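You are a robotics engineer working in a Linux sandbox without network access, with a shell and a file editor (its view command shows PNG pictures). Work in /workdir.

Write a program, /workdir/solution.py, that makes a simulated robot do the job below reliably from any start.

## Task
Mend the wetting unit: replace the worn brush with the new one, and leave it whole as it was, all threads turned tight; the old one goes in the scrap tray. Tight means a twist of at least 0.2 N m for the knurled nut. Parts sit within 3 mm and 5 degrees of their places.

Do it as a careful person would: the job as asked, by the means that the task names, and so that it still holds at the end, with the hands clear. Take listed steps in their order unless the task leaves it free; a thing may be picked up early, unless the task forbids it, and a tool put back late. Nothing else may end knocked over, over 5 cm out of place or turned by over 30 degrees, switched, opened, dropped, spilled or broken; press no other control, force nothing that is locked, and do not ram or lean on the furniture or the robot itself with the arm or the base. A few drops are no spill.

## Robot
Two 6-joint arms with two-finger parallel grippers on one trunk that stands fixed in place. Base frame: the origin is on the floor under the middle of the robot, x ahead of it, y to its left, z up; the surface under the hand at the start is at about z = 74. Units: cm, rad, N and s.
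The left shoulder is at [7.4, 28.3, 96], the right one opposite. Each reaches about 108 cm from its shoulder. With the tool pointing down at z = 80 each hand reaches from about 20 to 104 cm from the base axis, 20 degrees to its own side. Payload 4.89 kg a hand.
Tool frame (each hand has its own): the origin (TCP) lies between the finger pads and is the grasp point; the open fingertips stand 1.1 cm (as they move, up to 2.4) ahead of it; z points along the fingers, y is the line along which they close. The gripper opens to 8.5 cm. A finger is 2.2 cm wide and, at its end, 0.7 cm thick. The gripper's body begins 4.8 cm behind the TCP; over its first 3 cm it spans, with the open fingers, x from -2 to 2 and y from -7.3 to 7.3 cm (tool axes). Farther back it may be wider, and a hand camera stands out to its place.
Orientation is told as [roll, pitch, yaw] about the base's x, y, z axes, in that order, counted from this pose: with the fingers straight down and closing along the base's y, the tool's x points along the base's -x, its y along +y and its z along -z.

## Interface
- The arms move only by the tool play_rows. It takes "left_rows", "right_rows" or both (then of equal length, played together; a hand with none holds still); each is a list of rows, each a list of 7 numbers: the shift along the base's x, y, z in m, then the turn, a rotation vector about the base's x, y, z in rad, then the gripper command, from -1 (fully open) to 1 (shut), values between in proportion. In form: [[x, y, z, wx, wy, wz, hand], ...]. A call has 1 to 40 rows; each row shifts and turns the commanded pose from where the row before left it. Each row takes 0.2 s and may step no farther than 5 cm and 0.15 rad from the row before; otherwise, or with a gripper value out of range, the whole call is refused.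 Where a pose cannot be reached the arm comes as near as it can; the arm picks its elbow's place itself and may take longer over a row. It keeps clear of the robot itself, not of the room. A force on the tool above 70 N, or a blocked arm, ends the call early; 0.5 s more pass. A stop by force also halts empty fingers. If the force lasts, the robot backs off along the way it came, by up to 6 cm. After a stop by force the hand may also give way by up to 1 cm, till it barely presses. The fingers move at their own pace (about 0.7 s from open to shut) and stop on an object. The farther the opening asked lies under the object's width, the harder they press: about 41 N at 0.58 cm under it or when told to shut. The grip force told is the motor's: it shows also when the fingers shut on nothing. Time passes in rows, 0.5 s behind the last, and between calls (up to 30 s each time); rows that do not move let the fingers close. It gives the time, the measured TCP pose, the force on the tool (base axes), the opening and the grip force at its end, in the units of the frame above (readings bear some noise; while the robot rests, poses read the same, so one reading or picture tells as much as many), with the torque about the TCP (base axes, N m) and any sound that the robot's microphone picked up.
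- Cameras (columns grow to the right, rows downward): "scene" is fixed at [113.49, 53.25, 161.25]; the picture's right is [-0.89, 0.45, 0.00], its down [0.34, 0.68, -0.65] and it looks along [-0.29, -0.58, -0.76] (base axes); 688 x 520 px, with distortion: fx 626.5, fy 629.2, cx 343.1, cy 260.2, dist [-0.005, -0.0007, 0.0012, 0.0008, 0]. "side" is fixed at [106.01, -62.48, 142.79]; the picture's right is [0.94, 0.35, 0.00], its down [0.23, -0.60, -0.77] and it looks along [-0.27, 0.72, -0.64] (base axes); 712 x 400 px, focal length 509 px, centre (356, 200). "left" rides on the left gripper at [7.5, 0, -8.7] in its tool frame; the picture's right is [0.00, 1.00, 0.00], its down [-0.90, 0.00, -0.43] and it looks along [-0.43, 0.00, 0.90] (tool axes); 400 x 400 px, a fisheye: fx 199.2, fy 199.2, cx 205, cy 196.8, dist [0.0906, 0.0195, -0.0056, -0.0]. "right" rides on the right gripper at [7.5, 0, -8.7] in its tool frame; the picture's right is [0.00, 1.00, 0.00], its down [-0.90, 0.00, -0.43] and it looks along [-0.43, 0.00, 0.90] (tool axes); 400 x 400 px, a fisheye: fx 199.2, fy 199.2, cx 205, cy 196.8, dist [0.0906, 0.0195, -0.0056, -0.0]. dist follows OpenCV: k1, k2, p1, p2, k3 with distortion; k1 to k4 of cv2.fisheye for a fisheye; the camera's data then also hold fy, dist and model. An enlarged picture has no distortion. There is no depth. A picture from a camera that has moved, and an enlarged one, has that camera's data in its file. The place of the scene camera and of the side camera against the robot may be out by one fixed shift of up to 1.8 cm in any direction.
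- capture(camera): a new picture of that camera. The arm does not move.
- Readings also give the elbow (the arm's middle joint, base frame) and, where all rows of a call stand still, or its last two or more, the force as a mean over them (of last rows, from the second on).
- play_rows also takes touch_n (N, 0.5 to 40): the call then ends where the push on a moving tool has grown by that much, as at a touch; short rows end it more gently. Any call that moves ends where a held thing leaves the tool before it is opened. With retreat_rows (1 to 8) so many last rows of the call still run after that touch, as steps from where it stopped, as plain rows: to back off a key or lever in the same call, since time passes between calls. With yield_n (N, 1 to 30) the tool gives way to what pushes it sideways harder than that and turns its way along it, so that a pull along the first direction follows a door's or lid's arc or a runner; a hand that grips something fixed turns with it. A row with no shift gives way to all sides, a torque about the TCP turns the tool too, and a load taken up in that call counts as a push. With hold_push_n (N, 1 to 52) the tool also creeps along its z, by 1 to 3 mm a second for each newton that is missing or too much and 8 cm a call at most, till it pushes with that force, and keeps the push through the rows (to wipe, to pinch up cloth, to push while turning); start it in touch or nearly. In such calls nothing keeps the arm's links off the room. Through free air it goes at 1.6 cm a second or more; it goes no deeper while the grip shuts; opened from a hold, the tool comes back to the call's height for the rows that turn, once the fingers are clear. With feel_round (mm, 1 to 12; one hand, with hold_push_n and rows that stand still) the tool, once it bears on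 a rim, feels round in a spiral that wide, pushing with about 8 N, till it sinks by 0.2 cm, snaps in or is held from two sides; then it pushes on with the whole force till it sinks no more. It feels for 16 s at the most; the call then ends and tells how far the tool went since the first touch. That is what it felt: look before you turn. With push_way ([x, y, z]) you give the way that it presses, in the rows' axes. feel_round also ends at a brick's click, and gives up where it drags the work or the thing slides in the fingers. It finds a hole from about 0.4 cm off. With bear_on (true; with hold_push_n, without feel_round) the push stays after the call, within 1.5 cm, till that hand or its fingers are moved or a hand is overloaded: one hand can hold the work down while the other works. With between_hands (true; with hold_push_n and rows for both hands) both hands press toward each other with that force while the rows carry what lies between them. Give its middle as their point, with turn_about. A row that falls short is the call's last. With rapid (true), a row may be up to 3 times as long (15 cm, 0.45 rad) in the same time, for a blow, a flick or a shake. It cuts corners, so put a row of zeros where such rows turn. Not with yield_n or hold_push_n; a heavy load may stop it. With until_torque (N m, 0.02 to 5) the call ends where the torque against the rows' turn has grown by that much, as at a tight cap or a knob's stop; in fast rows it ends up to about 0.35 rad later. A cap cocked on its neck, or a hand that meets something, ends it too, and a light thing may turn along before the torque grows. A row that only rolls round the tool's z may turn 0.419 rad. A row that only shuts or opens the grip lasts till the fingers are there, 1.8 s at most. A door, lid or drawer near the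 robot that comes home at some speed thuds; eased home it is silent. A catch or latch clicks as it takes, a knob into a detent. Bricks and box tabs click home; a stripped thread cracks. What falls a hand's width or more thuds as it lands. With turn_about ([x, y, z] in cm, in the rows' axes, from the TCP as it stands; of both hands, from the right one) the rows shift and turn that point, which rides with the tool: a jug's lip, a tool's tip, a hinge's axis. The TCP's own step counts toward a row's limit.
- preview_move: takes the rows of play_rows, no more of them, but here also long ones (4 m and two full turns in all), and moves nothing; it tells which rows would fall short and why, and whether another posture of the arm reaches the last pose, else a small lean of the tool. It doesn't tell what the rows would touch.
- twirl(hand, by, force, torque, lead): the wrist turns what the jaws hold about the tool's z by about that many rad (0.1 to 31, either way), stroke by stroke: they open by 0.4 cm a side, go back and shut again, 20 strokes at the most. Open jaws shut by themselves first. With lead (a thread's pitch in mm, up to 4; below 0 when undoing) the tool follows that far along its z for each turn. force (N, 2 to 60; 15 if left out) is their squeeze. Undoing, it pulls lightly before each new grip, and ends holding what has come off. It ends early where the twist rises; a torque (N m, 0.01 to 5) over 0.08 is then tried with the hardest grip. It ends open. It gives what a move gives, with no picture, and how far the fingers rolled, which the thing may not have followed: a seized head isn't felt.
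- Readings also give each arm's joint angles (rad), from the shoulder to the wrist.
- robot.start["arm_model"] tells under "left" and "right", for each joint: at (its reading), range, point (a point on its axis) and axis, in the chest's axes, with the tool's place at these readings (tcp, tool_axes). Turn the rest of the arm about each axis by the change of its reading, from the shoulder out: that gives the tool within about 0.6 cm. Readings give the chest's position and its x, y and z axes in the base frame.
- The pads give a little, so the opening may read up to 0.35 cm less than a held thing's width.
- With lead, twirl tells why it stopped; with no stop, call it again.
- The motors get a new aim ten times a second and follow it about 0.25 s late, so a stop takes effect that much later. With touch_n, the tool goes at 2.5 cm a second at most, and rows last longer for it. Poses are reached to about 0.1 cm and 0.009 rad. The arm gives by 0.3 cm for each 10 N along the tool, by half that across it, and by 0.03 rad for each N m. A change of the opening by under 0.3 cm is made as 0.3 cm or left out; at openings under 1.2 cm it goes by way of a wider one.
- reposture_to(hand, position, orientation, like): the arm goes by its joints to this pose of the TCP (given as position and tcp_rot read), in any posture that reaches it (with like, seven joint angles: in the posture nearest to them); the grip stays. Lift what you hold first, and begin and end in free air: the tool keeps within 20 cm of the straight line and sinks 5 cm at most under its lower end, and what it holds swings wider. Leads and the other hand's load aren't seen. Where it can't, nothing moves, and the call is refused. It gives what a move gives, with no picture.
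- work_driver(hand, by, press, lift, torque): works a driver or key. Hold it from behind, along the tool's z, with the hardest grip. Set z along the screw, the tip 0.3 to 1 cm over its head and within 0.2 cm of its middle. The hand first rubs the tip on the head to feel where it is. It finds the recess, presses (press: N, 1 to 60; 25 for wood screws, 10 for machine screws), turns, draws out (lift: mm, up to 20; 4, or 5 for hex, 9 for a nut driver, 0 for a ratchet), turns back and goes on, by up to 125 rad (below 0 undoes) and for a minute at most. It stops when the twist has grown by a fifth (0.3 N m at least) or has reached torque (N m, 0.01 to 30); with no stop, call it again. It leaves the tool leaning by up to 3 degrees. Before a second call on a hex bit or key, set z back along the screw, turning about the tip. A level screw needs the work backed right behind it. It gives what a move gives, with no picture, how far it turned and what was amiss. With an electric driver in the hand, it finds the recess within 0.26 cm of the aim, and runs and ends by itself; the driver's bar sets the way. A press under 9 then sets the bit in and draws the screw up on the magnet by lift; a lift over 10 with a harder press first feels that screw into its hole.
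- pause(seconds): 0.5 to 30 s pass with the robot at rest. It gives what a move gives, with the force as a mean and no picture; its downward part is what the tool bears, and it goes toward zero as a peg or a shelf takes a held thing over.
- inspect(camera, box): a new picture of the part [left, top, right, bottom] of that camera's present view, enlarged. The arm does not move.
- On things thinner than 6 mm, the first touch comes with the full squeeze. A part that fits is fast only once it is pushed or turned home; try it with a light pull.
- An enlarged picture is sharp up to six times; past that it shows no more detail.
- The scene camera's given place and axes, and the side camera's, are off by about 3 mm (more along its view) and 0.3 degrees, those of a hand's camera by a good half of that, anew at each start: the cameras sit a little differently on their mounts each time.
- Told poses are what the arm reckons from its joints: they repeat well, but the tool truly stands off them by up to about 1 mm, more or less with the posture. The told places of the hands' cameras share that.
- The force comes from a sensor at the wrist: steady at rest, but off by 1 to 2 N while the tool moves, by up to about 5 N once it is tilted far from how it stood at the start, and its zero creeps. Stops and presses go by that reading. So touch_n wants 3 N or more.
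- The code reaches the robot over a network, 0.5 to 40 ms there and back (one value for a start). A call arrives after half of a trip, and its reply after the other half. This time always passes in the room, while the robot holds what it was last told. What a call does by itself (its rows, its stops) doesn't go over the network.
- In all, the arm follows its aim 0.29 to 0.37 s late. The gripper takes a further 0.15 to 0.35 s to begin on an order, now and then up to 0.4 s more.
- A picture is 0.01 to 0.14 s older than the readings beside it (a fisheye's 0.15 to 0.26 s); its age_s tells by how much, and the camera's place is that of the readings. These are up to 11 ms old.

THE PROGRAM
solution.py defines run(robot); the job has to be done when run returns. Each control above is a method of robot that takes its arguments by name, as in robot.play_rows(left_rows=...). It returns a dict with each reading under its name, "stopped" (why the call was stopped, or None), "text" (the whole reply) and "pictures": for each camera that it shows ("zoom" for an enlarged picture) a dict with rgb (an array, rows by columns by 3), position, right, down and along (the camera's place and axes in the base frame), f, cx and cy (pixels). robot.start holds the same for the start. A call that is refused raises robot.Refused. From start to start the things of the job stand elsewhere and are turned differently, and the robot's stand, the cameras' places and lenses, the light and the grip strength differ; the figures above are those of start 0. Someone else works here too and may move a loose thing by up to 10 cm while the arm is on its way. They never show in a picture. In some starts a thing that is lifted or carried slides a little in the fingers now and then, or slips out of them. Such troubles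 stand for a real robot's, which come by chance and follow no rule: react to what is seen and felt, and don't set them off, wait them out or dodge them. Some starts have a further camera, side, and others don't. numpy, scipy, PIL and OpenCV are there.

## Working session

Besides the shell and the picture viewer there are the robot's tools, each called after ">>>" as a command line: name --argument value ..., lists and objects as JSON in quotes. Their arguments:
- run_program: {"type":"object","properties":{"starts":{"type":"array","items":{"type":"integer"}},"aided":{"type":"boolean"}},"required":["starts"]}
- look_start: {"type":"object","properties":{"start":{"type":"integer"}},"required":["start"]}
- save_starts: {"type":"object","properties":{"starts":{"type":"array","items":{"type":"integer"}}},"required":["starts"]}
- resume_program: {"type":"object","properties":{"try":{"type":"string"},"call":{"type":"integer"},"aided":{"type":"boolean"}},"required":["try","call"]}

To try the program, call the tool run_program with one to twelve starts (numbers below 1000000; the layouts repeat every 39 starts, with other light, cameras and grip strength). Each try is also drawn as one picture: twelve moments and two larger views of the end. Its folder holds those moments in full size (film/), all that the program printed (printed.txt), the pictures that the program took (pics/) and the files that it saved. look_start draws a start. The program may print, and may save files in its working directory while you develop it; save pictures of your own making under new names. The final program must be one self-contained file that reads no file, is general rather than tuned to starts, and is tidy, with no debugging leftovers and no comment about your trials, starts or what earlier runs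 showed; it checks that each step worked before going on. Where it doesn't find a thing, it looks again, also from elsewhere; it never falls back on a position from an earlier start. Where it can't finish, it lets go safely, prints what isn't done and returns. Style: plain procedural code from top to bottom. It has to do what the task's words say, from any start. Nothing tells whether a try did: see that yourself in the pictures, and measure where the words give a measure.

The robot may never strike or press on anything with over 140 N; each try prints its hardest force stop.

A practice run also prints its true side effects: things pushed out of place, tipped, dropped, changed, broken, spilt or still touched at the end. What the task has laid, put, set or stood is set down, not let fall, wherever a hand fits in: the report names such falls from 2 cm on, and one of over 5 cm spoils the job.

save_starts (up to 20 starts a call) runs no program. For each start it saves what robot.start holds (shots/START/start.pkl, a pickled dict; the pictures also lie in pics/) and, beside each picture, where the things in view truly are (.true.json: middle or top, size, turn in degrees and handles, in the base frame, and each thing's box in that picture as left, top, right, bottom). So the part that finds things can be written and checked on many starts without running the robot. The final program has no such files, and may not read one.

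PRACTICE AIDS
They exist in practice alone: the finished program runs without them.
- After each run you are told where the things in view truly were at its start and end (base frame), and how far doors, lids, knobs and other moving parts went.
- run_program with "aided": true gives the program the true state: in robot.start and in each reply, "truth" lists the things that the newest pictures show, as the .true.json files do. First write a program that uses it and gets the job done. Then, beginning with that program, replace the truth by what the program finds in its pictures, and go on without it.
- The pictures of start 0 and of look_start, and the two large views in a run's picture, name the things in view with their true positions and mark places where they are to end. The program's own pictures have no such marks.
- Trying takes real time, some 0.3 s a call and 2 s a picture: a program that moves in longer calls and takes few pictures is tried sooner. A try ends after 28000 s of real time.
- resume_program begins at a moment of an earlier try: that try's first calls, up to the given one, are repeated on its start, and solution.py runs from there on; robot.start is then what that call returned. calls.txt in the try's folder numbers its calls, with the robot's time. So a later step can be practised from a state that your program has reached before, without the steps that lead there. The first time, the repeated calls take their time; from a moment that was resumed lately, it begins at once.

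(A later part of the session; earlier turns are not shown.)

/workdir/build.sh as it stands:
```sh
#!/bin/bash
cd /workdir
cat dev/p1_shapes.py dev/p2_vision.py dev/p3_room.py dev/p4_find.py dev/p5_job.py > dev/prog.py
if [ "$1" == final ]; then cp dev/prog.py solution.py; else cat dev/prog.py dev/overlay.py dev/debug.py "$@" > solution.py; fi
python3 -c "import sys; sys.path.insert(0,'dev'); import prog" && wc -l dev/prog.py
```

>>> resume_program --try "054_start352" --call 299 --aided true

```text
start 352: the program ran to its end; ended at 772 s after 70 calls; force stops 0; side effects: none; picture: runs/055_start352/film.png
truly, at the start (base frame, cm): new brush middle [92.0, -34.1, 76.3], turned -102.0 degrees; clamp plate middle [89.0, -15.0, 77.5], turned 90.0 degrees; knurled nut middle [89.0, -20.8, 78.9], turned 90.0 degrees; knurled nut middle [89.0, -9.2, 78.9], turned 90.0 degrees; worn brush middle [89.0, -15.0, 77.5], turned 90.0 degrees; scrap tray top [104.0, 2.1, 74.4], turned 95.0 degrees; leaflet middle [66.6, -20.4, 87.3], turned 101.0 degrees
truly, at the end (base frame, cm): new brush middle [89.0, -15.1, 77.5], turned -90.0 degrees; clamp plate middle [89.0, -14.9, 77.5], turned 90.0 degrees; knurled nut middle [89.0, -20.8, 78.9], turned -89.0 degrees; knurled nut middle [89.0, -9.2, 78.9], turned -120.0 degrees; worn brush middle [104.6, 2.7, 76.7], turned 122.0 degrees; scrap tray top [104.0, 2.1, 74.4], turned 95.0 degrees; scrap tray middle [104.0, 2.1, 75.5], turned 95.0 degrees; leaflet middle [66.6, -20.4, 87.3], turned 101.0 degrees
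743 nut 1 ['-0.01@-88.0 t0', '0.19@-88.0 t0', '0.16@-88.0 t0', '0.12@-88.0 t0', '0.09@-88.0 t0', '0.09@-88.0 t0', '0.00@-88.0 t0', '0.10@-88.0 t0', '0.11@-88.0 t0', '0.21@-88.0 t0', '0.23@-88.0 t0', '0.34@-89.0 t0', '0.43@-89.0 t0']
769 nut 2 ['0.00@-118.0 t0', '0.13@-118.0 t0', '0.17@-118.0 t0', '0.06@-118.0 t0', '0.09@-118.0 t0', '0.09@-118.0 t0', '-0.07@-118.0 t0', '0.06@-118.0 t0', '0.17@-118.0 t0', '0.22@-118.0 t0', '0.30@-118.0 t0', '0.28@-119.0 t0', '0.37@-119.0 t0', '0.39@-119.0 t0']
```

```bash
cd /workdir && ./build.sh final && cmp solution.py runs/054_start352/solution.py && echo "solution.py = tested final build"
```

```text
1652 dev/prog.py
solution.py = tested final build
```

View /tmp/m.png

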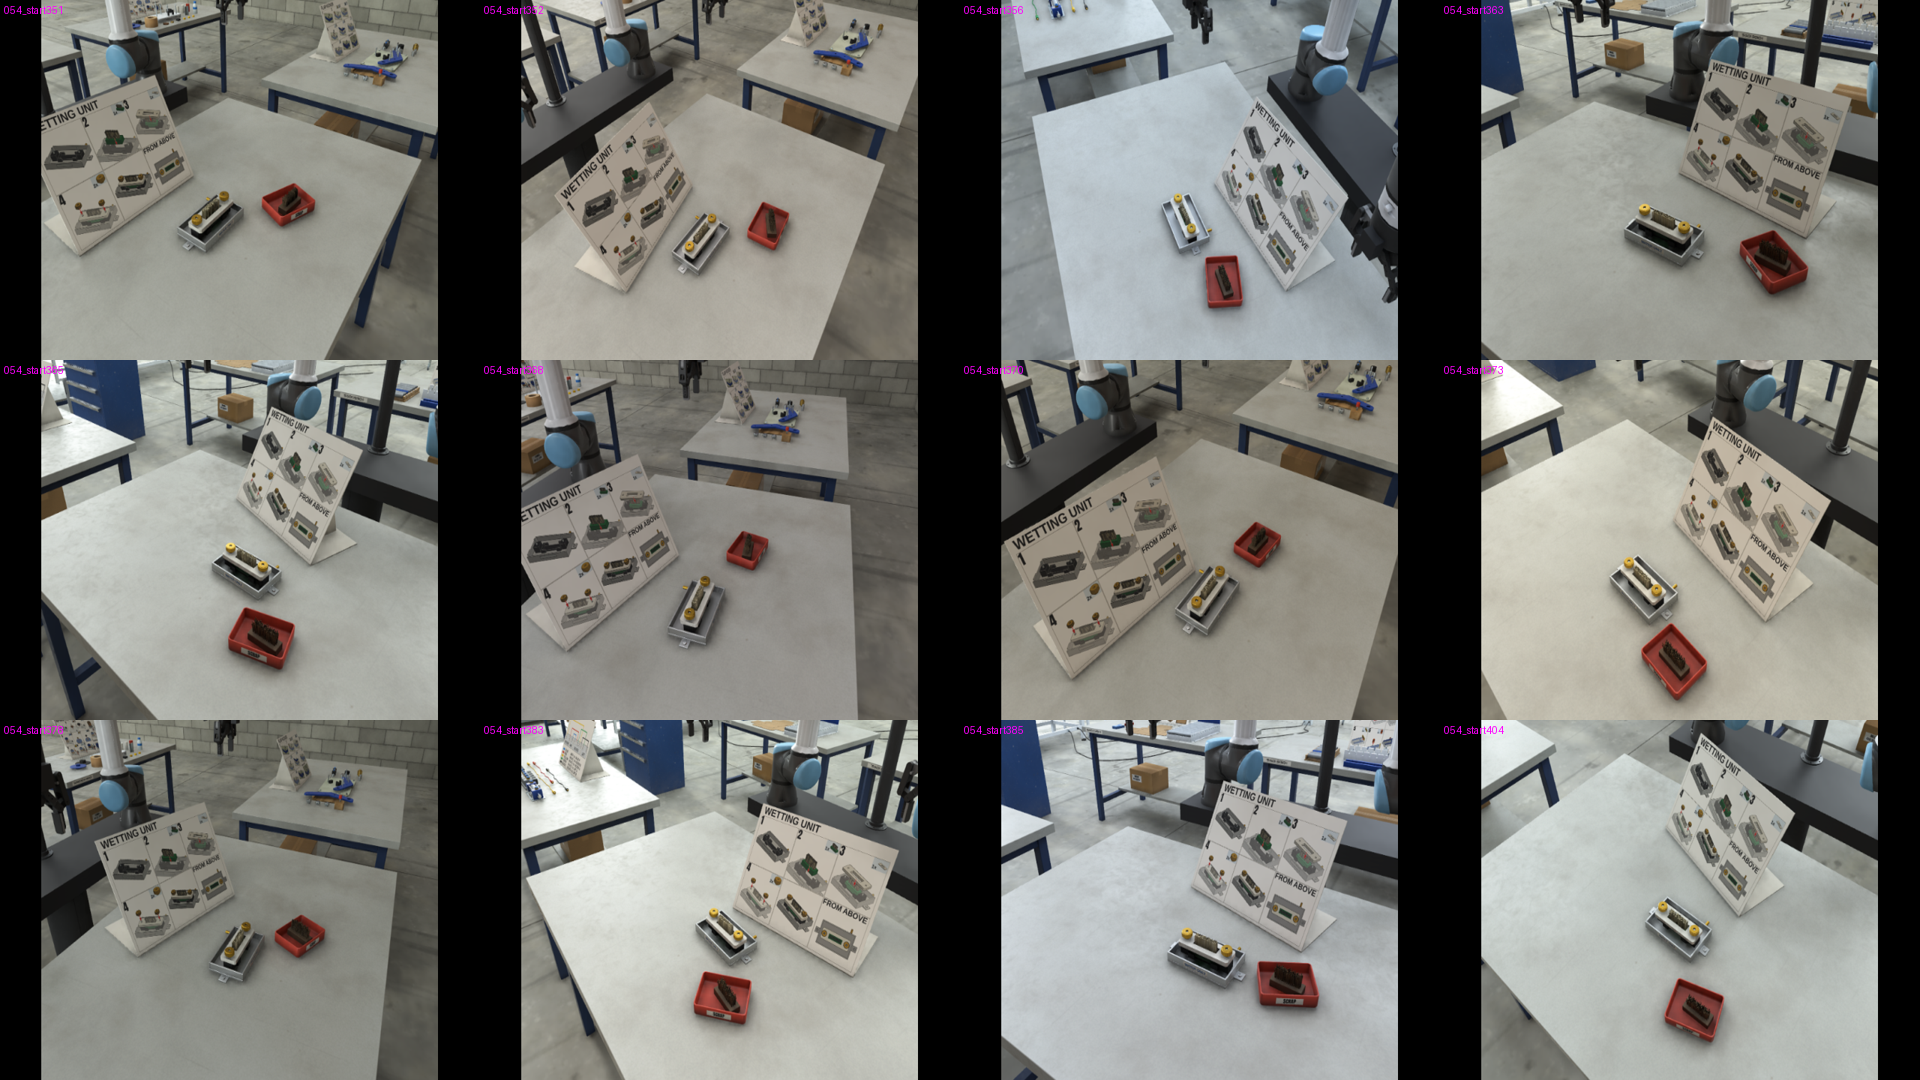

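```bash
cd /workdir && cmp solution.py runs/054_start352/solution.py && echo "same as the last tested build" && grep -c "DEBUG\|truth\|pickle" solution.py; cat runs/054_start*/printed.txt | grep -v "is tight" | sort | uniq -c
```

```text
same as the last tested build
0
     12 The wetting unit is mended.
      1 Trouble: a brush is not in its place
      1 Trouble: the fingers did not get the plate
      1 Trouble: the nut 1 slipped from the fingers
      2 Trouble: the tray is not where it seemed to be
      1 Trouble: the wetting unit is not where it seemed to be
      1 Trouble: the worn brush does not go all the way down
```

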